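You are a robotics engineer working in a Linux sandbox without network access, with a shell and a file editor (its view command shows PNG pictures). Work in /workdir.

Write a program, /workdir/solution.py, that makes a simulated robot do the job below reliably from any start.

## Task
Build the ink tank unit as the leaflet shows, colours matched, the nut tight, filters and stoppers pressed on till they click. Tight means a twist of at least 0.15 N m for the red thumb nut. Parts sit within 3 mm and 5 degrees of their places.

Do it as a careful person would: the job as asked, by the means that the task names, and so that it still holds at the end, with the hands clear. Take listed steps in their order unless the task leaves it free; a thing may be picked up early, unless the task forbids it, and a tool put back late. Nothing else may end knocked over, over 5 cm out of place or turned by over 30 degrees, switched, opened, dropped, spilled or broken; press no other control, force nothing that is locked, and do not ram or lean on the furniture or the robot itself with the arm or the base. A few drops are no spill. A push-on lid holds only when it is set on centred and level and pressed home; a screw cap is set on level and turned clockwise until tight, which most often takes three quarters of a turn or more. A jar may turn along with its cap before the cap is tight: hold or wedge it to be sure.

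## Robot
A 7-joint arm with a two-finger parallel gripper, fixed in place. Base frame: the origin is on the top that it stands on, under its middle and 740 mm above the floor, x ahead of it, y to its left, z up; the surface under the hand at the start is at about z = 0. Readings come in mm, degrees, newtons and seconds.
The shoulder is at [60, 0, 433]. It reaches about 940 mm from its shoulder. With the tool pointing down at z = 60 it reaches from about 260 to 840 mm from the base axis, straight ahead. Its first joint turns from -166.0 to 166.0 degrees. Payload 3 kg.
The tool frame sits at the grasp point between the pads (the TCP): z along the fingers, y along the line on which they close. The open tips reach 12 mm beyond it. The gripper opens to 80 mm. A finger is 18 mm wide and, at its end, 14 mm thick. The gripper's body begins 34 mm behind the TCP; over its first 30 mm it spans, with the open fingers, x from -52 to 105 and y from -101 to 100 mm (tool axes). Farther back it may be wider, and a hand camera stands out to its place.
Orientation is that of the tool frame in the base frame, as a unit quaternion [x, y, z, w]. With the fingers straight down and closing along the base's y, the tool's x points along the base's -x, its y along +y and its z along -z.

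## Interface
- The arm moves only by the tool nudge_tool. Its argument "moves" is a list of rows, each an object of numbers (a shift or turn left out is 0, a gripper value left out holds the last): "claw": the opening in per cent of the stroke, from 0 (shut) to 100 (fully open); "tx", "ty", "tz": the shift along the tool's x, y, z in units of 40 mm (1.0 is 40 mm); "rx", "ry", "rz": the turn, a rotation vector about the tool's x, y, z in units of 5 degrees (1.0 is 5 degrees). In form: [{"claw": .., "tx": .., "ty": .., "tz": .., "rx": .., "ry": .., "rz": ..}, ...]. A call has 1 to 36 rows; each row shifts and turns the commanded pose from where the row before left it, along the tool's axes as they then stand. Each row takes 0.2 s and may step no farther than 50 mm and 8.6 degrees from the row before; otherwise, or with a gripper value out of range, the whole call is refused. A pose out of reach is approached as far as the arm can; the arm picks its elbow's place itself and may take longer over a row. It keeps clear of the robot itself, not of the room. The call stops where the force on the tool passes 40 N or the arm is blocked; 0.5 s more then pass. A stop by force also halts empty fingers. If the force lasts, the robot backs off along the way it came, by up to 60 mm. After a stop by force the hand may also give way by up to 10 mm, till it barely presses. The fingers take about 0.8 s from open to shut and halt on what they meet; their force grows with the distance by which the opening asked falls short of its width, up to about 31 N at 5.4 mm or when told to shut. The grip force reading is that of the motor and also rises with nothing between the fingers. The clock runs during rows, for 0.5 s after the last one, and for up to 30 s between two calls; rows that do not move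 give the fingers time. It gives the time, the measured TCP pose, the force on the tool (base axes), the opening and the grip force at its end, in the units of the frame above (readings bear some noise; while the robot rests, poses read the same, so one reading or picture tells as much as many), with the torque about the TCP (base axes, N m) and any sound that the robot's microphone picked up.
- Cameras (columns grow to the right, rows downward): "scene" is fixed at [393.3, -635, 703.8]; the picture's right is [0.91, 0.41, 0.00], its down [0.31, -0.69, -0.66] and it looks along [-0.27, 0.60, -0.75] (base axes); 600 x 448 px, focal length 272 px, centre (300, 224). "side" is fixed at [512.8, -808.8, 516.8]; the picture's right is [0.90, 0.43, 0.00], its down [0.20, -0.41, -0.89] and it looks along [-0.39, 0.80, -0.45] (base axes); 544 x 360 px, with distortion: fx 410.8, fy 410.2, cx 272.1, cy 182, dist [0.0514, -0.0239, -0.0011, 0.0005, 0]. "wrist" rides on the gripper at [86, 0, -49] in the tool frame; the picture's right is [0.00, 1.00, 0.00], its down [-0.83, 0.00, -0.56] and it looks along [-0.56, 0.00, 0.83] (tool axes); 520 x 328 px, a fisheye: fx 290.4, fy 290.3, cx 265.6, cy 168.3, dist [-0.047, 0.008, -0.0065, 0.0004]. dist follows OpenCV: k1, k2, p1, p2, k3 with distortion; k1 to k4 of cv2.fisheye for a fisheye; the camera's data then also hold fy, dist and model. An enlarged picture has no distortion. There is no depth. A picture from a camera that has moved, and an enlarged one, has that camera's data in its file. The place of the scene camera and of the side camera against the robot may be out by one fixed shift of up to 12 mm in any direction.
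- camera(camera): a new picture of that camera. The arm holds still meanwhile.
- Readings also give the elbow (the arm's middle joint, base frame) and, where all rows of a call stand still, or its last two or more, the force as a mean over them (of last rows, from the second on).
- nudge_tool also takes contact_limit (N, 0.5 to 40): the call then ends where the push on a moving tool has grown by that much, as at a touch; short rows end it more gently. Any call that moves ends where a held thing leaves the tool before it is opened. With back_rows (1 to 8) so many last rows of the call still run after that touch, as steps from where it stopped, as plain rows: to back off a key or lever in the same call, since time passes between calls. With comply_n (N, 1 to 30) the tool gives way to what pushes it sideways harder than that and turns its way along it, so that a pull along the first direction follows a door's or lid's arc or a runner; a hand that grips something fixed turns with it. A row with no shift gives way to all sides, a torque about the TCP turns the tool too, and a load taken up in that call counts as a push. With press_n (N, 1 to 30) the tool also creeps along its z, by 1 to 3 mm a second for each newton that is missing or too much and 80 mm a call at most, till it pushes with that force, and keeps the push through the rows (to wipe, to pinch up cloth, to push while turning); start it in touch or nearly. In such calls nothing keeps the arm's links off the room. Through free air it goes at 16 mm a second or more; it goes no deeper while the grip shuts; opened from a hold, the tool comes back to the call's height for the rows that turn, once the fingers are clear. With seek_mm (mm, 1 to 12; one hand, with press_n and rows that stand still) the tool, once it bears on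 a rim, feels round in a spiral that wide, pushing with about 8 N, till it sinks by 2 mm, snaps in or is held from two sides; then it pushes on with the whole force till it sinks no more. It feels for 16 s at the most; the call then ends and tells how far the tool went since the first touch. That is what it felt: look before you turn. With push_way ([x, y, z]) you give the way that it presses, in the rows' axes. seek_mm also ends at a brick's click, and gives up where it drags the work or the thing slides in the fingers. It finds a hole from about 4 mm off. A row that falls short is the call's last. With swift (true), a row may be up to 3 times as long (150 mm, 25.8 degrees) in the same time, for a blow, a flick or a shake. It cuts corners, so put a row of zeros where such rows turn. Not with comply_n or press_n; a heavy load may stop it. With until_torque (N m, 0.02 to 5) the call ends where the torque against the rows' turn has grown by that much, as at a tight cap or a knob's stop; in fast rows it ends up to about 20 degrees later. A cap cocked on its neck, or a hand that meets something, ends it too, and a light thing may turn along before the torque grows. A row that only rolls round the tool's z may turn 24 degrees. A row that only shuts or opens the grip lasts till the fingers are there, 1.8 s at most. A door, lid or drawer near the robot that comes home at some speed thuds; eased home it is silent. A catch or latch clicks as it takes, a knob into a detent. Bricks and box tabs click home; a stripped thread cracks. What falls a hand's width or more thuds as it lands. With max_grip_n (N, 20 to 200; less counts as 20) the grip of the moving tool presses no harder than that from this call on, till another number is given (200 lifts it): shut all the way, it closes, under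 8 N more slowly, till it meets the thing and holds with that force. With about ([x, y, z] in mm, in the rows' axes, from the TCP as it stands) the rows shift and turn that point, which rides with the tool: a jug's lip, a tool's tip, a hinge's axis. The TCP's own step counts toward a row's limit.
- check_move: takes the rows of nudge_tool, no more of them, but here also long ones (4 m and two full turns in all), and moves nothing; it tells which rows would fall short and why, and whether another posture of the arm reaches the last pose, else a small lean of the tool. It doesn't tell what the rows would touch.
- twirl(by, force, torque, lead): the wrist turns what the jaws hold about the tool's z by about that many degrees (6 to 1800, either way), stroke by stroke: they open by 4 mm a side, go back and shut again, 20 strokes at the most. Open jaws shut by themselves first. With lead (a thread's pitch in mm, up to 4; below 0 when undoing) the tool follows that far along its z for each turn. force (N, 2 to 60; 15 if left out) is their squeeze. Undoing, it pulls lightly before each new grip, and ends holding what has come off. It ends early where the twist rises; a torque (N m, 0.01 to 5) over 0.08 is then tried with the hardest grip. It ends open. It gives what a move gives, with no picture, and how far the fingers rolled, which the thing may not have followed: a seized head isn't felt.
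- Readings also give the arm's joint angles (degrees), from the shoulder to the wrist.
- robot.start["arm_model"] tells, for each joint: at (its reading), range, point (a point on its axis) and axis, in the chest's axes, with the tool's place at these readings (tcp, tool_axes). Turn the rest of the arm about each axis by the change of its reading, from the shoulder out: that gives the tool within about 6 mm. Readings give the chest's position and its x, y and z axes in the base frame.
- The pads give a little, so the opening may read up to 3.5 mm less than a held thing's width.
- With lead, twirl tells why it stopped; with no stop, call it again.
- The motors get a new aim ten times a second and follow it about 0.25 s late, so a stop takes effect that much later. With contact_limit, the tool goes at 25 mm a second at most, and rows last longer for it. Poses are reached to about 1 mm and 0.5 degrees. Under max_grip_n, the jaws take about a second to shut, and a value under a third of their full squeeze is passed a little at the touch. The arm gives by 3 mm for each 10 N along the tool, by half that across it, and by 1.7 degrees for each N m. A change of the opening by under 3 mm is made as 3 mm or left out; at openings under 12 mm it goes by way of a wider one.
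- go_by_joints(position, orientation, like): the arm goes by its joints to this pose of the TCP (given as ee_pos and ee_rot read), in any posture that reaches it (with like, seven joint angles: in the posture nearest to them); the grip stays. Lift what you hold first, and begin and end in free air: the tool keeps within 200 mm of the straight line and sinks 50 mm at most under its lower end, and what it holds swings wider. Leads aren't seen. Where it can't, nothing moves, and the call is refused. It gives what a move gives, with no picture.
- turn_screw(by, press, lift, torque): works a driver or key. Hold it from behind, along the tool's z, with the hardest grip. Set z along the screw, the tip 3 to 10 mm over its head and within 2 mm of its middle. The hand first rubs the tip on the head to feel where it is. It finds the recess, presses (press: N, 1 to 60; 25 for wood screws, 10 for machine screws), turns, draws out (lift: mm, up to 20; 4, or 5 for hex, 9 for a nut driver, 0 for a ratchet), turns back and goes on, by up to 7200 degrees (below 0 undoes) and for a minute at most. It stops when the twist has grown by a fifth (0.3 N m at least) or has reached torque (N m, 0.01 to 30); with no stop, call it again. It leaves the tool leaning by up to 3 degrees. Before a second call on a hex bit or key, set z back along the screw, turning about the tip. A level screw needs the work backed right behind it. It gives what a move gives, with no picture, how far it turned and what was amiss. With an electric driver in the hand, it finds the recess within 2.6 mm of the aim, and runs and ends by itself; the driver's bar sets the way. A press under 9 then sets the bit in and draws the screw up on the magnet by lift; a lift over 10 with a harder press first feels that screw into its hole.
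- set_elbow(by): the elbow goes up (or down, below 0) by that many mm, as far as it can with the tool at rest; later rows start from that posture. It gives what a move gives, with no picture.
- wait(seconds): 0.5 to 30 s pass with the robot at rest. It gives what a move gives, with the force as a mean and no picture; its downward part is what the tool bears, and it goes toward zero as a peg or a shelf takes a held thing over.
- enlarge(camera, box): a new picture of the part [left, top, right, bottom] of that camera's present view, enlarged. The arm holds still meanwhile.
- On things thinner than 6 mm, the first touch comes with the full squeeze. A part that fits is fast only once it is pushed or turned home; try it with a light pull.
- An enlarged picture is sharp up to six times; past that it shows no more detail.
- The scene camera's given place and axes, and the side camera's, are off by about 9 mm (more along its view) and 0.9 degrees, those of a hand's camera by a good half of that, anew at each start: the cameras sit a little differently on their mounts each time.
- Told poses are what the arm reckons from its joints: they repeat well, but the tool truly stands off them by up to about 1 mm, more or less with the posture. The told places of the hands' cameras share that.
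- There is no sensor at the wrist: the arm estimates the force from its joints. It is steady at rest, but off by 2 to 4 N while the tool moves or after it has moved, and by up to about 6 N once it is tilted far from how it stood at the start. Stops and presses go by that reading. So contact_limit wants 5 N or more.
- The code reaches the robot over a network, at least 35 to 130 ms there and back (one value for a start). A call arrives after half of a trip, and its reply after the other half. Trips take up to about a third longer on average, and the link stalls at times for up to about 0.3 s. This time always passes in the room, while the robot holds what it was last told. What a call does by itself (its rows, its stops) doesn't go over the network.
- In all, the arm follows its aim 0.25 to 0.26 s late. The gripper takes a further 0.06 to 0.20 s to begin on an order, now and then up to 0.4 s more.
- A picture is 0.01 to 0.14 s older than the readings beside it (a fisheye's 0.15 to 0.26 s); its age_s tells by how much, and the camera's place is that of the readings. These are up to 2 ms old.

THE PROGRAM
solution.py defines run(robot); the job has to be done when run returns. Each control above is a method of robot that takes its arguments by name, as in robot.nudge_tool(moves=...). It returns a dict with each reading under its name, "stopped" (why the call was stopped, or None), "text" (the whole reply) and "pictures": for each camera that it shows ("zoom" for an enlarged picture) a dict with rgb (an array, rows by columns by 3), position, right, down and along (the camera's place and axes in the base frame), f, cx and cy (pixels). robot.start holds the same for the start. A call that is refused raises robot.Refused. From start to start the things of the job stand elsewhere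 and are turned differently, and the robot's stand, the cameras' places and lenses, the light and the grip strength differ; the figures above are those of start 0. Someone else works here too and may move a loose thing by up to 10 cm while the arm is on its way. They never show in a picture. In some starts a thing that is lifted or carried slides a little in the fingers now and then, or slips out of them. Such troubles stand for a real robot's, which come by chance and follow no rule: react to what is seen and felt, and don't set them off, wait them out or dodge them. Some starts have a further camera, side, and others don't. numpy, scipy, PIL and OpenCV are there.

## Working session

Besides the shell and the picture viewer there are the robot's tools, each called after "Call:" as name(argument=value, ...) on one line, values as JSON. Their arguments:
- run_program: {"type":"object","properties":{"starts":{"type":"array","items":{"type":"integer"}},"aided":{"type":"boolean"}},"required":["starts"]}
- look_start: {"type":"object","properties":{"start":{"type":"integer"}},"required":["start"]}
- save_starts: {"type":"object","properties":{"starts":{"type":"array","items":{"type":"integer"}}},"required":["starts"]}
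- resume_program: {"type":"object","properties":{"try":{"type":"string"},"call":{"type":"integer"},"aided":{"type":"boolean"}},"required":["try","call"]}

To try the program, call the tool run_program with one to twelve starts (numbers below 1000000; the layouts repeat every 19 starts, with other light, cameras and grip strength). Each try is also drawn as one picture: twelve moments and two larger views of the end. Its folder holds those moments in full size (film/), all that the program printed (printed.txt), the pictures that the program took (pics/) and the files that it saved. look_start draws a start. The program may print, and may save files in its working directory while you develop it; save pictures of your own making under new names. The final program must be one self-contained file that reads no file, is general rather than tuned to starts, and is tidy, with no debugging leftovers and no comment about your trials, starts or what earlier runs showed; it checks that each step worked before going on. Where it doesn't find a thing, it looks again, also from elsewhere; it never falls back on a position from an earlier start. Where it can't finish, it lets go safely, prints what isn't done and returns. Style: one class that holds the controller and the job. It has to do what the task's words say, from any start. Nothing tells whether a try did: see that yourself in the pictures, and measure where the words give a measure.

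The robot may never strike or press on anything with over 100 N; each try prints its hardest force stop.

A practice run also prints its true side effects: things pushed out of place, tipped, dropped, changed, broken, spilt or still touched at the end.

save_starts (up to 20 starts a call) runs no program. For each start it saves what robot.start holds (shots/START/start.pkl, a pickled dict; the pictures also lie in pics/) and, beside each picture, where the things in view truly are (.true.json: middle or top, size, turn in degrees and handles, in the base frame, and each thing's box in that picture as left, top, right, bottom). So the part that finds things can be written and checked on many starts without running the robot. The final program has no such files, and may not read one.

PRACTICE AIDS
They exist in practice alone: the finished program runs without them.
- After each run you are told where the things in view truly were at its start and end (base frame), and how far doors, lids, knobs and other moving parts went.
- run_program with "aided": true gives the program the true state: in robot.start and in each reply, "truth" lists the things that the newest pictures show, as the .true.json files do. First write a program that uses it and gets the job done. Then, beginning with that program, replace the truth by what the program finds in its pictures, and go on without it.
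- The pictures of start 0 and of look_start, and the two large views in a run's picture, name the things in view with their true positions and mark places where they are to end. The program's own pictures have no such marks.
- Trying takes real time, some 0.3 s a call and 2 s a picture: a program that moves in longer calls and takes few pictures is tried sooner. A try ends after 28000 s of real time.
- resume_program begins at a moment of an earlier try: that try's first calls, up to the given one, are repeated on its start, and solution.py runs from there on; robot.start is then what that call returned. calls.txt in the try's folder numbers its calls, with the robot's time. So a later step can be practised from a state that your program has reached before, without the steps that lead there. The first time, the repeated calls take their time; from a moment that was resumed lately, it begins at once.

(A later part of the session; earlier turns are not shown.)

```bash
cd /workdir; cat src/f_find.py src/g_plan.py
```

```text
    # ------------------------------------------------------------------ finding things

    def go_high(self, azimuth):
        """Takes the hand high over the table, close to the robot. Tells whether it got there."""
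        joints, costs = self.postures((pose(turn=(0, 0, azimuth)) @ hand_pose((380, 0, 390), 0, 14))[None], self.obstacles())
        return costs[0] < np.inf and self.travel(joints[0])

    def mount_by_fingers(self):
        """What a picture of the fingers tells of the camera's mount."""
        self.set_opening(SIGHT_GAP)
        view = self.look(carry(self.tool, (0, 0, PAD_Z)), 100)
        self.set_opening(80)
        view.hand, fits = [], []
        unknown = np.zeros(6), np.diag(np.repeat((6, 0.6), 3) ** -2.0)
        for depth in range(-16, 17, 4):
            self.mount = np.append(depth * unit(self.camera[:3, 3]), np.zeros(3))
            fits.append(self.fit(SimpleNamespace(kind="fingers", colour=None), view.tool, [self.settle_eye(view)], 14,
                                 spread=(0.2, 0.1, 0.3, 0.1, 0.1, 0.1), axes=view.tool, slop=0.1, mount=unknown))
        best = max(fits, key=lambda fit: fit.share)
        mount = best.mount if best.share > SEEN else unknown
        self.mount = mount[0]
        return mount

    def get_bearings(self):
        """Finds the holder and the leaflet, and learns from close looks at the holder how the camera is mounted."""
        holder, first, views, mount = self.holder, heading(self.tool[:3, 3]), [], None
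        for azimuth in [first] + sorted(range(-140, 141, 35), key=lambda angle: abs(angle) + 0.5 * abs(angle - first)):
            if not self.go_high(azimuth):
                continue
            mount = mount or self.mount_by_fingers()
            views.append(self.look(carry(self.tool @ self.camera, (0, 0, 500)), 2000))
            if holder.pose is None:
                self.take_best(holder, self.sightings(holder, views[-1:], np.zeros(3), 1000, tries=3))
            if holder.pose is not None and len(views) > 2:
                self.take_best(self.leaflet, self.sightings(self.leaflet, views, holder.pose[:3, 3], 350, tries=4))
            if self.leaflet.pose is not None:
                break
        else:
            raise RuntimeError("I don't find the holder and the leaflet")
        views = []
        for distance, slant in ((330, 20), (300, 34), (300, 34), (260, 44), (240, 24)):
            if self.face(self.middle(holder), distance, [(slant, 0)], views, [holder], holder.pose[:3, 1]):
                views.append(self.look(self.middle(holder), 270))
                level = raised(holder.pose, TABLE - holder.pose[2, 3])
                fit = self.fit(holder, level, views, 8, slop=0.5, mount=mount)
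                if fit.share > SEEN:
                    self.place(holder, fit.pose, 0.5)
                else:
                    self.mount = mount[0]
                    views = [self.settle_eye(view) for view in views[:-1]]

    def take_best(self, thing, fits):
        """Notes the best of the fits as the thing's rough place, if it is good enough."""
        if fits and fits[0].share > SEEN:
            self.place(thing, fits[0].pose, 4.0)

    def sweep(self, spots, towards=None):
        """Pictures from above of wide patches of the table."""
        return [self.look(spot, 430) for spot in spots if self.face(spot, 430, [(20, 0), (5, 0)], towards=towards)]

    def sweep_table(self, towards=None):
        patches = ((-400, -170), (-400, 90), (-130, 130), (-130, -170), (130, -170), (130, 130), (400, 90), (400, -170))
        return self.sweep(carry(self.holder.pose, [(x, y, 10) for x, y in patches]), towards)

    def survey(self):
        """Finds roughly where all the parts lie, and what ground they lie on."""
        views, doubtful = self.sweep_table(), []
        self.find_trays(views)
        for thing in self.things.values():
            if thing.pose is None:
                fits = self.sightings(thing, views, self.holder.pose[:3, 3], 750, tries=15 if thing.colour == "black" else 9)
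                self.take_best(thing, fits)
                if not fits or fits[0].share < SEEN + 0.12:
                    doubtful.append((thing, fits))
        for thing, fits in doubtful:
            if not self.follow_up(thing, fits, []):
                self.search(thing, self.holder.pose[:3, 3])
        places = [self.middle(thing) for thing in self.things.values()]
        places += list(corners(self.floors()[1:]))
        places += list(carry(self.leaflet.pose, [(side * LEAFLET_WIDTH / 2, 0, 0) for side in (-1, 1)]))
        self.known_ground, self.home = cv2.convexHull(np.array(places, np.float32)[:, :2].copy()), self.holder.pose

    def rested(self, thing, frame):
        """A fitted pose, set down on the floor that it nearly touches; a turned part's y axis is made level."""
        middle, least = self.middle(thing, frame), {"bar": 0.025, "tank": 0.05}.get(thing.kind, 0.1)
        if thing.kind in TURNED and abs(frame[2, 2]) < 0.98:
            slope = np.degrees(np.arccos(np.clip(frame[2, 2], -1, 1)))
            frame = pose(middle, (0, 0, heading(frame[:3, 2]))) @ pose(turn=(0, slope, 0)) @ pose((0, 0, -MIDDLE[thing.kind]))
        frame = swung(frame, frame[:3, :3] @ np.where(np.abs(frame[2, :3]) > least, frame[2, :3], 0), (0, 0, 1), middle)
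        lowest = corners(self.solids(thing.kind, frame))[:, 2].min()
        return raised(frame, self.floor_at(middle) - lowest) if lowest < self.floor_at(middle) + 3 else frame

    def settled(self, thing, frame, views, search=3):
        """Fits a thing anew as it rests, free only to shift and turn on the floor."""
        return self.fit(thing, self.rested(thing, frame), views, search, spread=(5, 5, 0.02, 0.02, 0.02, 10))

    def examine(self, thing):
        """Looks closely, from two sides, for a thing where it is thought to be. Tells whether it is there."""
        (distance, span), near, views = CLOSE_UP[thing.kind], self.middle(thing), []
        lowest = corners(self.solids(thing.kind, thing.pose))[:, 2].min()
        ground = np.append(near[:2], lowest if lowest > WOOD_TOP + 5 else 0)
        for _ in range(3):
            if not self.face(near, distance, [(34, 0), (14, 20), (20, 0)], views, [thing, *self.riders(thing)]):
                break
            views.append(self.look(near, span))
            if len(views) > 1:
                fits = self.sightings(thing, views, ground, 60 if thing is self.holder else 25, fallen=True, slop=0.6)
                if fits and fits[0].share > SEEN and fits[0].views > 1:
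                    self.place(thing, self.settled(thing, fits[0].pose, views).pose, 0.5)
                    self.watch_trays(views)
                    return True
                if not fits or fits[0].share < SEEN - 0.15:
                    break
        thing.doubt = 5.0
        return False

    def follow_up(self, thing, fits, empty):
        """Examines the best of the fits, but for the places that proved empty. Tells whether it found the thing."""
        count = len(empty)
        for fit in fits:
            spot = self.middle(thing, fit.pose)
            if fit.share > SEEN - 0.12 and len(empty) < count + 3 and all(np.linalg.norm(spot - other) > 20 for other in empty):
                self.place(thing, fit.pose, 5.0)
                if self.examine(thing):
                    return True
                empty.append(spot)
        return False

    def search(self, thing, near):
        """Finds a thing round about a place, else anywhere on the table or on the unit."""
        ground = np.append(near[:2], 0)
        tops = [np.append(self.holder.pose[:2, 3], top) for top in (BAY_RIM, BAY_FLOOR + TANK_HEIGHT + 3) if thing is not self.holder]
        for rounds in (((False, 0), (False, 120), (True, 240)), ((True, 0), (True, 120))):
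            empty = []
            for wide, towards in rounds:
                towards = pose(turn=(0, 0, towards))[:3, 0]
                views = self.sweep_table(towards) if wide else self.sweep([ground], towards)
                fits = self.sightings(thing, views, ground, 1000, fallen=True, tries=15)
                fits += [fit for top in tops for fit in self.sightings(thing, views, top, 120, fallen=True, tries=4)]
                if self.follow_up(thing, sorted(fits, key=lambda fit: -fit.evidence), empty):
                    return
        raise RuntimeError(f"I don't find the {thing.name}")

    def locate(self, thing):
        """Finds a thing exactly: where it was last seen, or else wherever it has got to."""
        if not self.examine(thing):
            self.search(thing, self.middle(thing))

    def watch_trays(self, views):
        """Renews where the trays stand from close views, and finds them anew if one has gone from its place."""
        for tray in self.trays:
            fit = self.fit(tray, tray.pose, views, 3, (2, 2, 0.1, 0.02, 0.02, 0.4))
            if fit.evidence > 0.5:
                self.place(tray, raised(fit.pose, -fit.pose[2, 3]))
            elif fit.evidence < -2.5:
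                self.find_trays(self.sweep_table())
                return

    def watch_tanks(self, near):
        """Follows up any loose tank near a place that no longer stands where it stood."""
        loose = [thing for thing in self.things.values() if thing.kind == "tank" and not thing.seated
                 and thing.pose is not None and 1 < np.linalg.norm(self.middle(thing) - near) < 280]
        view = self.look(near, 2000) if loose else None
        for thing in loose:
            fit = self.fit(thing, thing.pose, [view], 5, slop=1.0)
            if fit.views and fit.evidence < -0.5:
                self.locate(thing)

    # ------------------------------------------------------------------ planning

    def ways_down(self, tools, boxes, opening, rise, closed=None, load=()):
        """For tool poses that are come at from `rise` above: the joints up there, and a cost (inf: barred)."""
        joints, costs = np.zeros((len(tools), 7)), np.full(len(tools), np.inf)
        gaps = np.where(self.clearance(tools, self.floors(), opening, closed, most=1.0) > 0, 8.0, 0.0)
        for lift in [height for height in (0, 4, 10, 20, 40, 70) if height < rise] + [rise]:
            free = gaps > 0
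            gaps[free] = np.minimum(gaps[free], self.clearance(
                raised(tools[free], lift), boxes, opening, None if lift else closed, load, most=8.0))
        free = np.flatnonzero(gaps > 0)
        if len(free):
            joints[free], costs[free] = self.postures(tools[free], boxes, rise)
            costs[free] += 6 / (gaps[free] + 1)
        return joints, costs

    def holds(self, kind, frame):
        """How the pads may close on a thing: the direction, its width that way, the places between them, a cost."""
        if kind == "holder":
            width, heights = NUT_HANDLE if self.things["thumb nut"].begun else STUD_HANDLE
            return [(frame[:3, 0], 3.5, [(side * x, y, BAY_RIM + 1.5) for x in WALL_X for y in (0, 8) for side in (1, -1)], 0)] + [
                (turn[:3, 1], width, [(0, 0, height) for height in heights], 4) for turn in spun(frame, 15)[:12]]
        along = [(0, 0, height) for height in GRIP_AT[kind]]
        if kind == "tank":
            return [(frame[:3, 1], 2 * TANK_HALF[1], along, 0), (frame[:3, 0], 2 * TANK_HALF[0], along, 0)]
        if kind == "bar":
            return [(frame[:3, 1], 2 * BAR_HALF[1], along, 0), (frame[:3, 2], 2 * BAR_HALF[2], along, 0)]
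        width, length = 2 * max(part[0] for part in TURNED[kind]), TURNED[kind][-1][2]
        if abs(frame[2, 2]) > 0.8:
            return [(turn[:3, 1], width, along, 0) for turn in spun(frame, 15)[:12]]
        return [(frame[:3, 1], width, along, 0), (frame[:3, 2], length, [(0, y, length / 2) for y in (0, -4, 4)], 3)]

    def grasps(self, kind, frame, awkward=False):
        """Ways to take a part at a pose: the tool's pose, the part's pose in the shut hand, widths and a cost.

        The pads may meet it askew or rolled and square it up as they shut; awkward grasps go farther in that.
        """
        floor, rolls = self.floor_at(frame[:3, 3]), (0, -10, 10, -20, 20)
        lying = bool(kind in TURNED and abs(frame[2, 2]) <= 0.8)
        if awkward:
            skews = list(product(range(-44, 45, 11) if lying else (0, -10, 10), rolls))
        else:
            skews = [(0, roll) for roll in rolls[:5 if kind == "bar" else 3 if lying else 1]] + [(-18, 0), (18, 0)] * lying
        found = []
        for normal, width, places, penalty in self.holds(kind, frame):
            if abs(normal[2]) > 0.4:
                continue
            for (rank, place), side, pitch, (skew, roll) in product(enumerate(places), (90, -90), PITCHES, skews):
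                place = carry(frame, place)
                tool = hand_pose((0, 0, 0), heading(normal) + side + skew, pitch, roll)
                tool[:3, 3] = place - PAD_Z * tool[:3, 2]
                opening = width + SLACK + 0.2 * abs(skew)
                lowest = carry(tool, corners(self.hand_boxes(opening)[-6:]))[:, 2].min()
                rise = max(0.0, floor + 1.0 - lowest)
                tool = raised(tool, rise)
                squared = swung(frame, normal, tool[:3, 1] * np.sign(tool[:3, 1] @ normal), place)
                cost = penalty + 0.3 * rank + abs(pitch) / 25 + abs(skew) / 5 + abs(roll) / 3 + rise / 4
                found.append(SimpleNamespace(tool=tool, grip=np.linalg.inv(tool) @ squared, width=width, skew=abs(skew),
                                             opening=opening, cost=cost))
        return found

    def takes(self, thing, grasps):
        """Those of the grasps that the arm can make, cheapest first, and only one of those that hold the part alike."""
        boxes, own = self.obstacles(thing), self.solids(thing.kind, thing.pose)
        if thing is self.holder:
            del own[1]  # the bays, which the fingers may enter
        for opening, width in {(grasp.opening, grasp.width) for grasp in grasps}:
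            alike = [grasp for grasp in grasps if (grasp.opening, grasp.width) == (opening, width)]
            tools = np.array([grasp.tool for grasp in alike])
            joints, costs = self.ways_down(tools, boxes, opening, APPROACH, closed=width)
            costs[self.clearance(tools, own, opening, most=2.0) < 1] = np.inf
            for grasp, above, cost in zip(alike, joints, costs):
                repeats = sum(np.abs(grasp.tool[:3, :3] - tool[:3, :3]).max() < 0.2 for tool in thing.failed)
                grasp.joints, grasp.cost = above, grasp.cost + cost + 5 * repeats
        found = {}
        for grasp in sorted((grasp for grasp in grasps if grasp.cost < np.inf), key=lambda grasp: grasp.cost):
            key = grasp.grip[:3, 2 * (thing.kind in TURNED):] * (20, 20, 20, 1)[2 * (thing.kind in TURNED):]
            found.setdefault(tuple(np.round(key).astype(int).ravel()), grasp)
        return list(found.values())

    def seat(self, thing):
        """The pose that a part has in the finished unit."""
        top = BAY_FLOOR + TANK_HEIGHT
        if thing.kind in PORT_Y:
            sunk = TANK_HEIGHT + PORT_HEIGHT - ENTRY[thing.kind]
            return self.things[f"{thing.colour} tank"].pose @ pose((0, PORT_Y[thing.kind], sunk))
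        return self.holder.pose @ pose({"tank": (BAY_X.get(thing.colour, 0), 0, BAY_FLOOR),
                                        "bar": (0, 0, top + BAR_HALF[2]),
                                        "nut": (0, 0, top + 2 * BAR_HALF[2])}[thing.kind])

    @staticmethod
    def fit_grip(kind, grip):
        """Whether a part that lies so in the hand can be set into the unit."""
        lean = np.degrees(np.arccos(np.clip(-grip[2, 2], -1, 1)))
        if kind in ("tank", "bar"):
            return abs(grip[1, 1]) > 0.99 and lean < (48 if kind == "tank" else 25)
        return abs(grip[1, 2]) < 0.1 and lean < (3 if kind == "nut" else 54)

    def twirl_costs(self, joints):
        """Costs of postures for turning the nut, which rolls the fifth and the last joint forward."""
        return np.abs(joints[:, 6] - self.limits[6].mean() + 70) / 20 + np.maximum(joints[:, 4] - 60, 0) / 5

    def setting(self, thing, grip, width):
        """The cheapest way to set a part, held so, into the unit: its turn on its seat, the joints above and a cost."""
        spins = spun(np.eye(4), {"tank": 360, "bar": 180, "nut": 20}.get(thing.kind, 10))
        joints, costs = self.ways_down(self.seat(thing) @ spins @ np.linalg.inv(grip), self.obstacles(thing),
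                                       width + RELEASE, HOVER[thing.kind], closed=width - 2)
        if thing.kind == "nut":
            costs += self.twirl_costs(joints)
        return SimpleNamespace(spin=spins[costs.argmin()], joints=joints[costs.argmin()], cost=costs.min())

    def direct_take(self, thing):
        """The best grasp with which the part can go straight into the unit, or None."""
        best, least, floor = None, np.inf, np.inf
        grasps = [grasp for grasp in self.grasps(thing.kind, thing.pose) if self.fit_grip(thing.kind, grasp.grip)]
        for take in self.takes(thing, grasps)[:40]:
            if take.cost + min(floor, 8) - 2 < least:
                cost = self.setting(thing, take.grip, take.width).cost
                floor = min(floor, cost)
                if take.cost + cost < least:
                    best, least = take, take.cost + cost
        return best

    def free_spots(self, thing):
        """Clear places on the table or in a tray, between the things that were found there."""
        radius = {"bar": 105, "tank": 50}.get(thing.kind, 32)
        spots = np.array([spot for spot in carry(self.holder.pose, list(product(range(-520, 521, 40), range(-280, 281, 40), [0])))
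                          if cv2.pointPolygonTest(self.known_ground, (spot[0], spot[1]), True) > 25])
        frames = np.array([[pose(spot + (0, 0, 61))] for spot in spots])
        boxes = self.obstacles(thing) + self.solids("holder", self.home)
        gaps = box_gaps(frames, np.array([(radius, radius, 60.0)]), boxes, most=50.0)
        chosen = []
        for index in np.argsort(np.linalg.norm(spots - self.middle(thing), axis=1) / 20 - gaps):
            if gaps[index] > -70 * (thing.kind == "bar") and all(np.linalg.norm(spots[index] - spot) > 70 for spot in chosen):
                chosen.append(spots[index])
        return chosen[:12]

    def resting_poses(self, thing):
        """Sets of poses on clear places for a part, the best set first: upright, lying if it rolls, and as it lay.

        Each pose has a cost, which is low where the part can be taken with a grip that is fit to set it in.
        """
        spots, boxes = self.free_spots(thing), self.obstacles(thing)
        for attitude in [np.eye(4)] + [pose(turn=(0, 90, 0))] * (thing.kind in PORT_Y) + [thing.pose]:
            frame = pose(-self.middle(thing, attitude)) @ attitude
            frame = raised(frame, -corners(self.solids(thing.kind, frame))[:, 2].min())
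            goals = np.array([turn @ frame for spot in spots for turn in spun(pose((*spot[:2], self.floor_at(spot))), 20)])
            costs = np.full(len(goals), 30.0)
            grasps = [grasp for grasp in self.grasps(thing.kind, goals[0]) if self.fit_grip(thing.kind, grasp.grip)]
            grasps.sort(key=lambda grasp: grasp.cost)
            fit = (grasp for grasp in grasps[:20] if self.setting(thing, grasp.grip, grasp.width).cost < np.inf)
            if grasps:
                grasp = next(fit, grasps[0])
                tools = goals @ np.linalg.inv(goals[0]) @ grasp.tool
                costs = np.minimum(costs, self.ways_down(tools, boxes, grasp.opening, APPROACH)[1])
            yield goals, costs + np.linalg.norm(goals[:, :2, 3] - self.middle(thing)[:2], axis=1) / 150

    def laying(self, thing, grip, width, goals, costs):
        """The cheapest way to put a part, held so, down at one of the goals: the tool's pose, the joints above, a cost.

        Where the hand needs the room, the part is let go a little tilted.
        """
        if thing.kind in TURNED:
            grip = grip @ pose(turn=(0, 0, heading(grip[2])))
        load, boxes = self.solids(thing.kind, grip, 3.0), self.obstacles(thing)
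        outermost = corners(self.solids(thing.kind, grip)).T
        floors = (goals[:, 2] @ np.vstack([corners(self.solids(thing.kind, np.eye(4))).T, np.ones(outermost.shape[1])])).min(axis=1)
        tilts = (6, 9, 12, 15) + (() if abs(goals[0][2, 2]) > 0.9 else (22, 30))
        for limit, tilt in product((25, np.inf), [0] + [way * tilt for tilt in tilts for way in (1, -1)]):
            tools = goals @ np.linalg.inv(grip) @ pose(turn=(0, tilt, 0))
            tools[:, 2, 3] = floors - (tools[:, 2, :3] @ outermost).min(axis=1)
            some = np.flatnonzero((tools[:, 2, 2] < -0.6) & (costs < limit))
            joints, extra = self.ways_down(tools[some], boxes, width + SLACK, APPROACH, load=load)
            extra += costs[some] + abs(tilt) / 2
            if extra.min(initial=np.inf) < np.inf:
                return SimpleNamespace(tool=tools[some[extra.argmin()]], joints=joints[extra.argmin()], cost=extra.min())
        return None

    def roundabout_take(self, thing):
        """A grasp with which the part can be put down again so that it is better to take."""
        takes = {}
        for awkward in (False, True):
            for take in [] if takes else self.takes(thing, self.grasps(thing.kind, thing.pose, awkward)):
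                takes.setdefault(tuple(np.round(20 * take.grip[:3, 2]).astype(int)), take)
        for goals, costs in self.resting_poses(thing):
            best, least = None, np.inf
            for take in takes.values():
                laying = take.cost + 6 < least and self.laying(thing, take.grip, take.width, goals, costs)
                if laying and take.cost + laying.cost < least:
                    best, least = take, take.cost + laying.cost
            if best:
                return best
        raise RuntimeError(f"I find no way to take the {thing.name}")

    def way_up(self):
        """Shifts that take the held part up from where it lay, round anything that overhangs it."""
        boxes, load = self.screens(self.held), self.load()
        least = min(self.clearance(self.tool, boxes, self.gap, load=load)[0] - 0.5, 2.0)
        for far, angle in [(0, 0)] + list(product((25, 50, 75, 110), range(0, 360, 30))):
            aside = pose(turn=(0, 0, angle))[:3, 0] * far + (0, 0, 16)
            shifts = np.vstack([np.linspace((0, 0, 16), aside, 8), np.linspace(aside, aside + (0, 0, 110), 12)])
            tools = np.array([pose(shift) for shift in shifts]) @ self.tool
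            if self.clearance(tools, boxes, self.gap, load=load).min() > least and self.follow(tools[[7, 10]], self.joints)[1].all():
                return [(0, 0, 16), aside, aside + (0, 0, APPROACH - 16)] if far else [(0, 0, APPROACH)]
        return [(0, 0, 16)]
```

```bash
cd /workdir; cat src/h_job.py; cat dev/log.py dev/mkx.py dev/g.sh
```

```text
    # ------------------------------------------------------------------ handling

    def lower(self, goal, slow):
        """Goes down to the goal, the last `slow` mm gently. Gives the height that is left if a touch stops it."""
        above = raised(goal, min(slow, self.tool[2, 3] - goal[2, 3]))
        reply = self.nudge(self.rows(above, 5.0) + self.rows(goal, 1.5, start=above), contact_limit=TOUCH)
        return self.tool[2, 3] - goal[2, 3] if reply["stopped"] else 0.0

    def press(self, force, **options):
        """Pushes straight down."""
        return self.nudge([{}] * 10, press_n=force, push_way=(-self.tool[2, :3]).tolist(), **options)

    def check_hold(self):
        if self.gap < self.held.width - 4:
            raise RuntimeError(f"the {self.held.name} slipped in the fingers")

    def let_go(self, slack, rise):
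        """Opens the fingers a little, notes where the part stays and goes up."""
        thing, self.held = self.held, None
        self.place(thing, self.tool @ thing.grip, 2.0)
        self.set_opening(max(thing.width + slack, self.gap))
        self.line(raised(self.tool, rise), 10.0)

    def close_on(self, thing, take):
        """Shuts the fingers on a thing, after a last look at it from just above."""
        thing.failed.append(take.tool)
        self.set_opening(take.opening)
        self.go(take.joints)
        fit = self.settled(thing, thing.pose, [self.look(self.middle(thing), CLOSE_UP[thing.kind][1])])
        change = fit.pose @ np.linalg.inv(thing.pose)
        if fit.views and (fit.share < SEEN - 0.1 or np.linalg.norm(turn_of(change)) > 8
                          or np.linalg.norm(self.middle(thing, fit.pose) - self.middle(thing)) > 3.5):
            raise RuntimeError(f"the {thing.name} is no longer where it was")
        self.place(thing, fit.pose)
        goal = change @ take.tool
        self.line(raised(goal, self.tool[2, 3] - goal[2, 3]))
        if self.lower(goal, 4.0) > 3.0:
            raise RuntimeError(f"something was in the way of the fingers at the {thing.name}")
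        miss = np.linalg.inv(self.tool) @ goal
        self.held, thing.grip, thing.width = thing, pose((0, -miss[1, 3], 0)) @ miss @ take.grip, take.width
        self.set_opening(0)
        self.rest()
        if not max(take.width - 4, 0.8) < self.gap < take.width + 1.5 + take.skew * (thing.kind == "tank") / 3:
            self.let_go(SLACK, 0)
            raise RuntimeError(f"the fingers didn't get a good hold of the {thing.name}")
        thing.failed.clear()

    def pick(self, thing, take):
        self.close_on(thing, take)
        start = self.tool
        for shift in self.way_up():
            self.line(pose(shift) @ start, 10.0)
        self.check_hold()

    def check_grip(self):
        """Sees how the part lies in the fingers."""
        thing = self.held
        self.check_hold()
        frame = self.tool @ thing.grip
        view = self.look(self.middle(thing, frame), {"tank": 130, "bar": 200}.get(thing.kind, 45))
        pads, fits = self.tool @ pose((0, 0, PAD_Z)), []
        for turn, search, play in [(0, 0, 1), (0, 4, 1), (0, 0, 6)] + [(turn, 8, 6) for turn in (0, 10, -10, 22, -22, 40, -40)]:
            guess = pads @ pose(turn=(0, turn, 0)) @ np.linalg.inv(pads) @ frame
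            fits.append(self.fit(thing, guess, [view], search, (1.2, 0.3, 1.2, 0.7, play, 0.7), pads, slop=0.1))
            fits[-1].evidence -= 0.1 * play
            if fits[0].share > SEEN + 0.3:
                break
        best = best_of(fits)
        if best.share < SEEN - 0.1:
            raise RuntimeError(f"I can't make out how the {thing.name} lies in the fingers")
        thing.grip = np.linalg.inv(self.tool) @ best.pose

    def lay_down(self):
        """Lays the held part on a clear place, so that it is well to take again."""
        thing = self.held
        plan = next(filter(None, (self.laying(thing, thing.grip, thing.width, *rests) for rests in self.resting_poses(thing))), None)
        if plan is None:
            raise RuntimeError(f"I find no place to lay the {thing.name} down")
        self.go(plan.joints)
        self.check_hold()
        self.lower(raised(plan.tool, -4.0), 14.0)
        self.let_go(SLACK, APPROACH)

    def slide_back(self):
        """Slides the unit back to its place after someone has moved it, as the hand needs the room round it."""
        holder, change = self.holder, self.home @ np.linalg.inv(self.holder.pose)
        holder.tries += 1
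        boxes, takes = self.obstacles(holder, *self.riders(holder)), self.takes(holder, self.grasps("holder", holder.pose))
        frame, half = self.solids("holder", self.home)[0]
        takes = [take for take in takes if self.follow([change @ take.tool], take.joints)[1][0]
                 and self.clearance(change @ take.tool, boxes, take.opening)[0] > 5]
        if takes and box_gaps(frame[None, None], half[None], boxes)[0] > 0:
            try:
                self.close_on(holder, takes[0])
                self.nudge(self.rows(change @ self.tool, 5.0), contact_limit=2 * TOUCH)
            finally:
                if self.held:
                    self.let_go(SLACK, APPROACH)
            self.locate(holder)

    # ------------------------------------------------------------------ assembling

    def sight_unit(self, thing):
        """Renews from here where the unit stands, and the tank on which a part is to sit. Gives the picture."""
        view = self.look(self.seat(thing)[:3, 3], 160)
        level = raised(self.holder.pose, TABLE - self.holder.pose[2, 3])
        fit = best_of(self.fit(self.holder, level, [view], search, (3, 3, 0.4, 0.05, 0.05, 1), slop=0.05) for search in (0, 6))
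        if fit.share < SEEN - 0.15:
            self.holder.doubt = 5.0
            raise RuntimeError("the unit is no longer where it was")
        self.place(self.holder, fit.pose)
        if thing.kind in PORT_Y:
            tank = self.things[f"{thing.colour} tank"]
            fit = self.fit(tank, tank.pose, [view], 1, (0.5, 0.5, 0.2, 0.2, 0.2, 0.7), slop=0.05)
            if fit.share > SEEN:
                self.place(tank, fit.pose)
        return view

    def over_seat(self, thing, frame):
        """How high a part at this pose is above its seat, or None if it isn't in line with that."""
        offset = np.linalg.inv(self.seat(thing)) @ frame
        upright = (abs(offset[2, 2]) if thing.kind in ("nut", "bar") else offset[2, 2]) > 0.985
        x, y, z = self.middle(thing, offset)
        return z - MIDDLE[thing.kind] if upright and np.hypot(x, y) < 4 else None

    def sight_in(self, thing):
        """Brings the held part over its seat by sight. Gives the tool's pose with the part home."""
        for _ in range(3):
            plan = self.setting(thing, thing.grip, thing.width)
            if plan.cost == np.inf or not self.fit_grip(thing.kind, thing.grip):
                raise RuntimeError(f"the {thing.name} can't be set in as it is held")
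            self.go(plan.joints)
            planned = self.seat(thing) @ plan.spin @ np.linalg.inv(thing.grip)
            self.check_grip()
            self.sight_unit(thing)
            goal = self.seat(thing) @ plan.spin @ np.linalg.inv(thing.grip)
            change = np.linalg.inv(planned) @ goal
            if np.linalg.norm(change[:3, 3]) < 4 and np.linalg.norm(turn_of(change)) < 3:
                self.line(raised(goal, self.tool[2, 3] - goal[2, 3]))
                return goal
        raise RuntimeError(f"the {thing.name} doesn't stay put in the fingers")

    def set_on(self, thing):
        """Feels the held part onto its seat, and presses it on if it is one that clicks."""
        entry, clicks = ENTRY[thing.kind], thing.kind in PORT_Y
        for _ in range(3):
            goal = self.sight_in(thing)
            self.clicked = False
            if self.lower(raised(goal, entry - 2), 6.0) < 0.5:
                self.lower(raised(goal, -1.0), 6.0)
            self.check_hold()
            if self.tool[2, 3] - goal[2, 3] > (8.0 if thing.kind == "nut" else 2.0) or clicks and not self.clicked:
                self.press(PRESS[thing.kind], seek_mm=3 if thing.kind in TURNED else 4)
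                self.check_hold()
            left = self.tool[2, 3] - goal[2, 3]
            if self.clicked or left < (entry - 1.5 if thing.kind in TURNED else 3.0):
                thing.begun = True
                return
            self.line(raised(self.tool, HOVER[thing.kind] - left), 10.0)
        raise RuntimeError(f"the {thing.name} doesn't go in")

    def height_on_seat(self, thing):
        """How far above its seat a part stands, as seen from here."""
        view, seat = self.sight_unit(thing), self.seat(thing)
        if thing.kind in TURNED:
            view = self.look(self.middle(thing, seat), 70)
        tilt = 3 if thing.kind in TURNED else 1
        fit = best_of(self.fit(thing, raised(seat, height), [view], search, (0.5, 0.5, 3, tilt, tilt, 1), slop=0.2)
                      for height in (0, 3, 6, 9) for search in (0, 2))
        height = self.over_seat(thing, fit.pose)
        if fit.share < SEEN - 0.05 or height is None:
            thing.begun = False
            raise RuntimeError(f"I don't see the {thing.name} on its seat")
        self.place(thing, raised(seat, height), 0.3)
        return height

    def come_over(self, thing, tools, opening):
        """Takes the empty hand above the best of some poses at a part on its seat. Gives that pose, set by sight."""
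        joints, costs = self.ways_down(tools, self.obstacles(thing), opening, HOVER[thing.kind])
        if thing.kind == "nut":
            costs += self.twirl_costs(joints)
        if costs.min() == np.inf:
            raise RuntimeError(f"I find no way to the {thing.name}")
        self.set_opening(opening)
        self.go(joints[costs.argmin()])
        before = thing.pose[:3, 3]
        self.height_on_seat(thing)
        goal = pose(thing.pose[:3, 3] - before) @ tools[costs.argmin()]
        self.line(raised(goal, self.tool[2, 3] - goal[2, 3]))
        return goal

    def tighten(self, nut):
        """Runs the nut down the stud till the twist is reached. Tells whether it was."""
        if self.held is None:
            grips = spun(hand_pose(carry(nut.pose, (0, 0, GRIP_AT["nut"][0] + PAD_Z)), 0), 20)
            if self.lower(self.come_over(nut, grips, nut.width + 12), 4.0) > 2:
                raise RuntimeError("something was in the way of the fingers at the nut")
            self.held, nut.grip = nut, np.linalg.inv(self.tool) @ nut.pose
        start, tight = self.tool[:2, 3], False
        for _ in range(14):
            tight = "rose to the torque" in self.note(self.robot.twirl(by=300, torque=TIGHT, lead=THREAD_PITCH))["text"]
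            if tight or self.room(self.joints)[:6].min() < 3 or np.linalg.norm(self.tool[:2, 3] - start) > 4:
                break
        self.let_go(SLACK, HOVER["nut"])
        return tight

    def press_home(self, thing):
        """Presses on a part's top with the shut fingers. Tells whether it clicked."""
        top = carry(thing.pose, (0, 0, TURNED[thing.kind][-1][2]))
        self.clicked = False
        self.lower(raised(self.come_over(thing, spun(hand_pose(top + (0, 0, FINGER_TIP), 0), 15), 0.0), -5.0), 9.0)
        self.press(PRESS[thing.kind] + 2)
        self.line(raised(self.tool, HOVER[thing.kind]), 10.0)
        return self.clicked

    def make_fast(self, thing):
        """Lets go of a part on its seat, tightens it or presses it home, and checks that it sits."""
        if thing.kind == "nut":
            sits = self.tighten(thing) and self.height_on_seat(thing) < 1.8
        elif thing.kind in PORT_Y:
            sits = self.held is thing and self.clicked
            if self.held:
                self.let_go(RELEASE, HOVER[thing.kind])
                self.place(thing, raised(self.seat(thing), 2.0), 0.3)
            sits = sits or self.press_home(thing) or self.press_home(thing) or self.height_on_seat(thing) < 0.7
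        else:
            if self.held:
                self.let_go(SLACK, 45.0)
            sits = thing.begun = self.height_on_seat(thing) < 2.0
        if not sits:
            raise RuntimeError(f"the {thing.name} doesn't sit fast yet")
        self.place(thing, self.seat(thing), 0.3)
        thing.seated = True

    # ------------------------------------------------------------------ the job

    def work_on(self, thing):
        """One go at a part: finds it, takes it, and builds it in or lays it down better."""
        if self.holder.doubt > 1:
            self.locate(self.holder)
        while np.linalg.norm(self.holder.pose[:2, 3] - self.home[:2, 3]) > 20 and self.holder.tries < MOST_TRIES / 2:
            if self.held:
                self.lay_down()
            self.slide_back()
        if not (self.held or thing.begun):
            self.locate(thing)
            height = self.over_seat(thing, thing.pose)
            thing.begun = height is not None and height < (ENTRY[thing.kind] if thing.kind in TURNED else 2.0) and (
                thing.kind != "tank" or thing.pose[:3, 1] @ self.holder.pose[:3, 1] > 0)
        if not (self.held or thing.begun):
            self.watch_tanks(self.middle(thing))
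            take = self.direct_take(thing)
            self.pick(thing, take or self.roundabout_take(thing))
            if not take:
                return self.lay_down()
        if not thing.begun:
            self.set_on(thing)
        self.make_fast(thing)

    def recover(self):
        """Gets the hand up after something went wrong, and empty unless it is the unit that has moved."""
        thing = self.held
        if thing:
            height = self.over_seat(thing, self.tool @ thing.grip)
            if thing.begun or height is not None and height < ENTRY[thing.kind] - 1.5:
                self.let_go(RELEASE if thing.kind in PORT_Y else SLACK, 0.0)
        self.rest()
        if self.held and self.gap < 2.5:
            self.held, fallen = None, self.tool @ thing.grip
            self.place(thing, raised(fallen, TABLE - corners(self.solids(thing.kind, fallen))[:, 2].min()), 5.0)
            thing.tries -= 0.8
        for rise in (60, 40, 20, 10):
            tools = np.array([raised(self.tool, height) for height in np.linspace(0, rise, 7)])
            gaps = self.clearance(tools, self.screens(), self.gap, load=self.load())
            if self.tool[2, 3] < 160 and gaps.min() >= min(gaps[0], 2) - 1:
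                self.line(tools[-1], 10.0)
                break
        if self.held and self.holder.doubt <= 1:
            self.lay_down()

    def next_part(self):
        """The part to work on: of the first kind that isn't built in, the one that gave the least trouble."""
        for kind in ("tank", "bar", "nut", "filter", "stopper"):
            waiting = [thing for thing in self.things.values() if thing.kind == kind and not thing.seated]
            if waiting:
                return self.held or min(waiting, key=lambda thing: (thing.doubt < 5, thing.tries // 2))
        return None

    def stand_clear(self):
        """Lets go of anything held where it can do no harm, and takes the hand away."""
        def set_down():
            if self.held:
                self.lower(raised(self.tool, -self.tool[2, 3]), 30.0)
                self.let_go(SLACK, APPROACH)

        for step in (self.recover, lambda: self.held and self.lay_down(), set_down, lambda: self.go_high(heading(self.tool[:3, 3]))):
            with suppress(RuntimeError, self.robot.Refused):
                step()

    def build(self):
        troubles = 0
        while (thing := self.next_part()) and thing.tries < MOST_TRIES and troubles < MOST_TROUBLES:
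            try:
                if troubles:
                    self.recover()
                thing = self.next_part()
                thing.tries += 1
                if self.known_ground is None:
                    self.get_bearings()
                    self.survey()
                self.work_on(thing)
                troubles = 0
            except (RuntimeError, self.robot.Refused) as trouble:
                print(f"Trouble with the {thing.name}: {trouble}.")
                troubles += 1
        self.stand_clear()
        missing = [thing.name for thing in self.things.values() if thing.kind in ENTRY and not thing.seated]
        print(f"Not done: {', '.join(missing)}." if missing else "The ink tank unit is built.")


def run(robot):
    InkUnitBuilder(robot).build()


# ---- practice harness
import time,pickle,copy,sys,traceback
np.set_printoptions(precision=1,suppress=True,linewidth=200)
LOG=open('log.txt','w'); FITS=[]; VIEWS=[]; CUR={}
def log(*a): print(*a,file=LOG,flush=True)
class Spy:
    def __init__(s,r): s.r=r; s.n=0; s.truth={}; s.t=0
    def __getattr__(s,k):
        a=getattr(s.r,k)
        if k in('start','Refused'): return a
        def call(**kw):
            s.n+=1
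            try: r=a(**kw)
            except s.r.Refused as e: log('   #%d'%s.n,k,'REFUSED',e); s.n-=1; raise
            s.t=r.get('time',s.t)
            for t in r.get('truth',[]) or []: s.truth[t['name']]=t
            if k=='enlarge': s.rgb=r['pictures']['zoom']['rgb']; return r
            extra=[l for l in r['text'].split('\n') if l.strip() and not l.startswith(('time','ee_','force:','ft_','finger','gripper_','joint a','joints allow','mean force','elbow','chest','truth'))]
            opts={q:v for q,v in kw.items() if q in('contact_limit','press_n','seek_mm','by')}
            if opts or r['stopped'] or 'sound' in r['text'] or 'heard' in r['text'] or (k=='nudge_tool' and kw['moves'][0].get('claw')==0) or 0:
                log('   #%d'%s.n,k,opts,np.array(r['ee_pos']),'F',np.array(r['force']),'gap',r['finger_gap'],np.array(r['joint angles']).round() if k=='twirl' or r['stopped'] and 'limit' in r['stopped'] else '',' | '.join(extra).split('; the commanded')[0][:260],repr(r['heard']) if 'heard' in r else '')
            return r
        return call
def wrap(name,after=None,before=None):
    f=getattr(InkUnitBuilder,name)
    def g(self,*a,**k):
        if before: before(self,*a,**k)
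        t0=time.process_time(); old=CUR.get('in'); CUR['in']=name if name not in('fit','sightings','settled','look') else old
        try: r=f(self,*a,**k)
        finally: CUR['in']=old
        CUR['dt']=time.process_time()-t0
        if after: after(self,r,*a,**k)
        return r
    setattr(InkUnitBuilder,name,g)
def state(b): return copy.deepcopy(dict(things=b.things,held=b.held and b.held.name,mount=b.mount,tool=b.tool,joints=b.joints,gap=b.gap,known_ground=b.known_ground,home=b.home))
def terr(b,t,P):
    n={'holder':'ink tank holder','thumb nut':'red thumb nut'}.get(t.name,t.name.replace(' tank',' ink tank').replace(' filter',' air filter'))
    u=b.robot.truth.get(n)
    if not u or t.kind=='leaflet': return ''
    c=carry(P,(0,0,{'tank':41.5,'bar':0,'holder':52.5}.get(t.kind) if t.kind not in TURNED else TURNED[t.kind][-1][2]/2))
    return 'err %s'%(c-u['centre'])
def after_look(b,v,*a):
    v.id=len(VIEWS); VIEWS.append(dict(png=cv2.imencode('.jpg',b.robot.rgb,[1,98,cv2.IMWRITE_JPEG_SAMPLING_FACTOR,cv2.IMWRITE_JPEG_SAMPLING_FACTOR_444])[1],told=v.told,tool=v.tool,hand=v.hand,f=v.f,centre=v.centre,tag=CUR.get('in')))
wrap('look',after_look)
def after_fit(b,r,t,guess,views,*a,**k):
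    if CUR.get('s') or t.kind=='fingers': return
    FITS.append(dict(name=t.name,views=[v.id for v in views],guess=guess,pose=r.pose,args=a,kw=k,state=state(b),tag=CUR.get('in'),fn='fit'))
    d=r.pose@np.linalg.inv(guess)
    log('  fit%d'%(len(FITS)-1),CUR.get('in'),t.name,'share %.2f ev %.1f'%(r.share,r.evidence),'moved',b.middle(t,r.pose)-b.middle(t,guess),turn_of(d),terr(b,t,r.pose))
wrap('fit',after_fit)
def after_s(b,F,t,views,*a,**k):
    CUR['s']=0; FITS.append(dict(name=t.name,views=[v.id for v in views],pose=F[0].pose if F else None,args=a,kw=k,state=state(b),tag=CUR.get('in'),fn='sightings'))
    log('  sight%d'%(len(FITS)-1),CUR.get('in'),t.name,['%.2f/%.1f'%(f.share,f.evidence) for f in F[:3]],*([b.middle(t,F[0].pose),'axis',F[0].pose[:3,2],terr(b,t,F[0].pose)] if F else []),'%.1fs'%CUR['dt'])
wrap('sightings',after_s,lambda *a,**k:CUR.update(s=1))
for n in('get_bearings','survey','examine','locate','check_grip','sight_unit','watch_tanks','search','come_over'): wrap(n)
wrap('mount_by_fingers',lambda b,r:log('fingers',r[0]))
wrap('work_on',None,lambda b,t:log('== %s call %d t %.0f cpu %.0f'%(t.name,b.robot.n,b.robot.t,time.process_time())))
def after_take(b,r,t):
    FITS.append(dict(name=t.name,state=state(b),fn='take'))
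    log('  take%d'%(len(FITS)-1),None if r is None else 'cost %.1f w %.0f tool z %s at %s part in hand %s'%(r.cost,r.width,r.tool[:3,2].round(2).tolist(),r.tool[:3,3],r.grip[:3,3]),'%.1fs'%CUR['dt'])
wrap('direct_take',after_take); wrap('roundabout_take',after_take); wrap('close_on'); wrap('slide_back',None,lambda b:log('  SLIDE'))
wrap('set_on',lambda b,r,t:log('  set_on done')); wrap('lower',lambda b,r,*a:log('  lower left %.1f'%r))
wrap('height_on_seat',lambda b,r,t:log('  height',r))
wrap('lay_down',lambda b,r:log('  laid'))
wrap('route',lambda b,r,j:r is None and log('  NO ROUTE',b.joints,j))
wrap('recover',None,lambda b:log('  RECOVER'))
wrap('face',lambda b,r,*a,**k:r or log('  NO FACE',a[:2]))
_print=print
def print(*a,**k):
    _print(*a,**k)
    if not k: log('!!',*a)
def run(robot):
    b=InkUnitBuilder(Spy(robot))
    try: b.build()
    finally:
        log('end t %.0f cpu %.0f calls %d'%(b.robot.t,time.process_time(),b.robot.n))
        pickle.dump((VIEWS,FITS,robot.start),open('fits.pkl','wb'))
"""mkx.py run fit_index script -> builds solution.py that resumes with that state"""
import sys,base64,zlib,subprocess; sys.path.insert(0,'/workdir/dev')
exec(open('/workdir/dev/s10.py').read().split('def plan')[0])
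R=load(sys.argv[1]); i=int(sys.argv[2]); b=withtrays(R,i)
st={k:v for k,v in R.start.items() if k in('arm_model','chest position','ee_pos','ee_rot','finger_gap','joint angles')}
st['pictures']={'wrist':{k:v for k,v in R.start['pictures']['wrist'].items() if k!='rgb'}}
blob=base64.b85encode(zlib.compress(pickle.dumps((st,b.things,b.mount,b.known_ground,b.held and b.held.name,b.home)))).decode()
open('/tmp/x_state.py','w').write('''
def resumed(robot):
    import base64,zlib
    st,things,mount,ground,held,home=pickle.loads(zlib.decompress(base64.b85decode(%r)))
    st['pictures']['wrist']['rgb']=np.zeros((328,520,3))
    class W:
        start=st
        def __getattr__(s,k): return getattr(robot,k)
    b=InkUnitBuilder(Spy(W()))
    for n,t in things.items(): vars(b.things[n]).update(vars(t))
    b.mount,b.known_ground,b.held=mount,ground,held and b.things[held]; b.home=home; b.rest(); return b
def run(robot):
    b=resumed(robot)
    try: experiment(b)
    finally: pickle.dump((VIEWS,FITS,b.robot.start),open('fits.pkl','wb'))
def experiment(b): b.build()
'''%blob)
subprocess.run(['./mk.sh','dev/log.py','/tmp/x_state.py']+sys.argv[3:],cwd='/workdir')
#!/bin/bash
# short digest of run logs
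for d in /workdir/runs/$1*; do echo "#### $(basename $d)"; grep -E "!!|NO ROUTE|NO FACE|REFUSED|laid|^end|search|passed its|blocked|thud" $d/log.txt | grep -v "sight.* search" | cut -c1-${2:-170}; done
```

```bash
cd /workdir; cat dev/s10.py; cat /tmp/d5.py; cat dev/sub.py; ls dev runs | head -100
```

```text
import sys,time; sys.path.insert(0,'/workdir/dev')
from rp import *
def withtrays(R,i):
    b=builder(R,i)
    if b.trays[0].pose is None:
        j=[i for i,f in enumerate(R.F) if f['tag']=='survey'][0]; b0=builder(R,j); b0.find_trays([view(R,b0,k) for k in R.F[j]['views']])
        for t,u in zip(b.trays,b0.trays): t.pose,t.doubt=u.pose,u.doubt
    b.known_ground=cv2.convexHull(np.vstack([b.known_ground[:,0],corners(b.floors()[1:])[:,:2]]).astype(np.float32))
    return b
def plan(b,t):
    t0=time.time(); k=b.direct_take(t); s='direct'
    if k is None:
        try: k=b.roundabout_take(t)
        except RuntimeError as e: print(t.name,e); return
        for n,rests in enumerate(b.resting_poses(t)):
            L=b.laying(t,k.grip,k.width,*rests)
            if L: break
        g=L.tool@k.grip; s='set %d cost %.1f goal %s axis %s tool z %.0f'%(n,L.cost,b.middle(t,g),g[:3,2].round(2).tolist(),np.degrees(np.arccos(-L.tool[2,2])))
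    else: s+=' set cost %.1f'%b.setting(t,k.grip,k.width).cost
    print(t.name,b.middle(t),'cost %.1f pitch %.0f'%(k.cost,np.degrees(np.arccos(-k.tool[2,2]))),s,'%.1fs'%(time.time()-t0))
if __name__=='__main__':
  for run,ids in (('024_start0',(231,236,255,260,290)),('024_start2',(234,239,262)),('024_start3',(200,224,249,253,263)),('024_start5',(161,224,227,230))):
    R=load(run)
    for i in ids:
        b=withtrays(R,i); print(run,i,end=' '); plan(b,b.things[R.F[i]['name']])
import sys,time; sys.path.insert(0,'/workdir/dev')
from rp import *
R=load('028_start2'); b=builder(R,41)
out=pickle.load(open('/workdir/runs/030_start2/self.pkl','rb'))
stand=b.obstacles(*b.things.values())
groups={'plat':stand[0:1],'foot':stand[1:2],'pole':stand[2:3],'under':stand[3:7],'col':stand[7:11],'sh':stand[11:15]}
hb=b.hand_boxes(20); hg={'body':hb[0:3],'nose':hb[3:4],'cam':hb[4:6],'flange':hb[6:7],'fing':hb[7:]}
def gaps(j):
    T=b.forward(j[None])[0]; d={}
    for g,bx in groups.items():
        for h,parts in hg.items():
            d[h+'-'+g]=box_gaps(T[:,None]@np.array([p[0] for p in parts]),np.array([p[1] for p in parts]),bx,60.)[0]
        _,pivots,axes=b.forward(j[None]); fr=np.tile(np.eye(4),(1,1,1,1))
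        fr[:,0,:3,:3]=np.stack([np.cross(axes[:,5],axes[:,4]),axes[:,5],axes[:,4]],2); fr[:,0,:3,3]=pivots[:,5]+38*axes[:,5]-75*axes[:,4]
        d['arm-'+g]=box_gaps(fr,np.array([(52.,94.,126.)]),bx,60.)[0]
    d['arm-table']=box_gaps(fr,np.array([(52.,94.,126.)]),b.floors(),60.)[0]
    return d
acc=[gaps(o[1]) for o in out if o[1] is not None]
for run in glob.glob('/workdir/runs/02[48]*'):
    Q=load(run)
    seen=set()
    for f in Q.F:
        j=f['state']['joints']
        if tuple(j) not in seen and np.linalg.norm(f['state']['tool'][:2,3])<300: seen.add(tuple(j)); acc.append(gaps(j))
print(len(acc))
for k in acc[0]:
    v=np.sort([a[k] for a in acc])[:8]
    if v[0]<30: print(k,v.round())
for j,got,why,cur in out:
    if got is None:
        d=gaps(j); print(j.round(),{k:round(v) for k,v in d.items() if v<30})
R2=load('029_start2')
for i in (6,11):
    s=R2.F[i]['state']; T=raised(s['tool'],101-s['tool'][2,3]); j=b.follow([T],s['joints'])[0][0]; print('nudge',j.round(),{k:round(v) for k,v in gaps(j).items() if v<30})
def sub(f,a,b,n=1):
    f='/workdir/src/'+{'A':'a_head','B':'b_shapes','C':'c_motion','D':'d_look','E':'e_sight','F':'f_find','G':'g_plan','H':'h_job'}[f]+'.py'
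    s=open(f).read(); assert s.count(a)>=1,(f,a); assert n==0 or s.count(a)==1,('many',f,a); open(f,'w').write(s.replace(a,b))
dev:
base.py
c1.py
c2.py
cal.pkl
cal2.pkl
e1.py
e2.py
e3.py
e4.py
e5.py
e6.py
e7.py
e8.py
e9.py
fit0.py
g.sh
l1.py
log.py
m1.py
m2.py
m3.py
m4.py
m5.py
m6.py
m7.py
mkx.py
mont.py
mv.py
off.py
p1.py
par.pkl
par2.pkl
rp.py
s10.py
src_old
sub.py
things20.pkl
things21.pkl
things22.pkl
things23.pkl
things25.pkl
things26.pkl
things27.pkl
things28.pkl
things29.pkl
thingst0.pkl
thingst5.pkl
v0.py
v1.py
v2.py
v3.py
v4.py
v5.py
v6.py
v7.py
v8.py
x0.py
x1.py

runs:
002_start4
004_start4
005_start4
006_start4
007_start4
008_start4
009_start4
010_start4
011_start4
012_start4
013_start4
014_start0
014_start5
015_start20
015_start21
015_start22
015_start23
015_start25
015_start26
015_start27
015_start28
015_start29
016_start23
016_start27
017_start4
018_start0
018_start1
018_start2
018_start3
019_start0
020_start0
021_start0
022_start0
023_start3
024_start0
024_start2
024_start3
024_start5
025_start2
```

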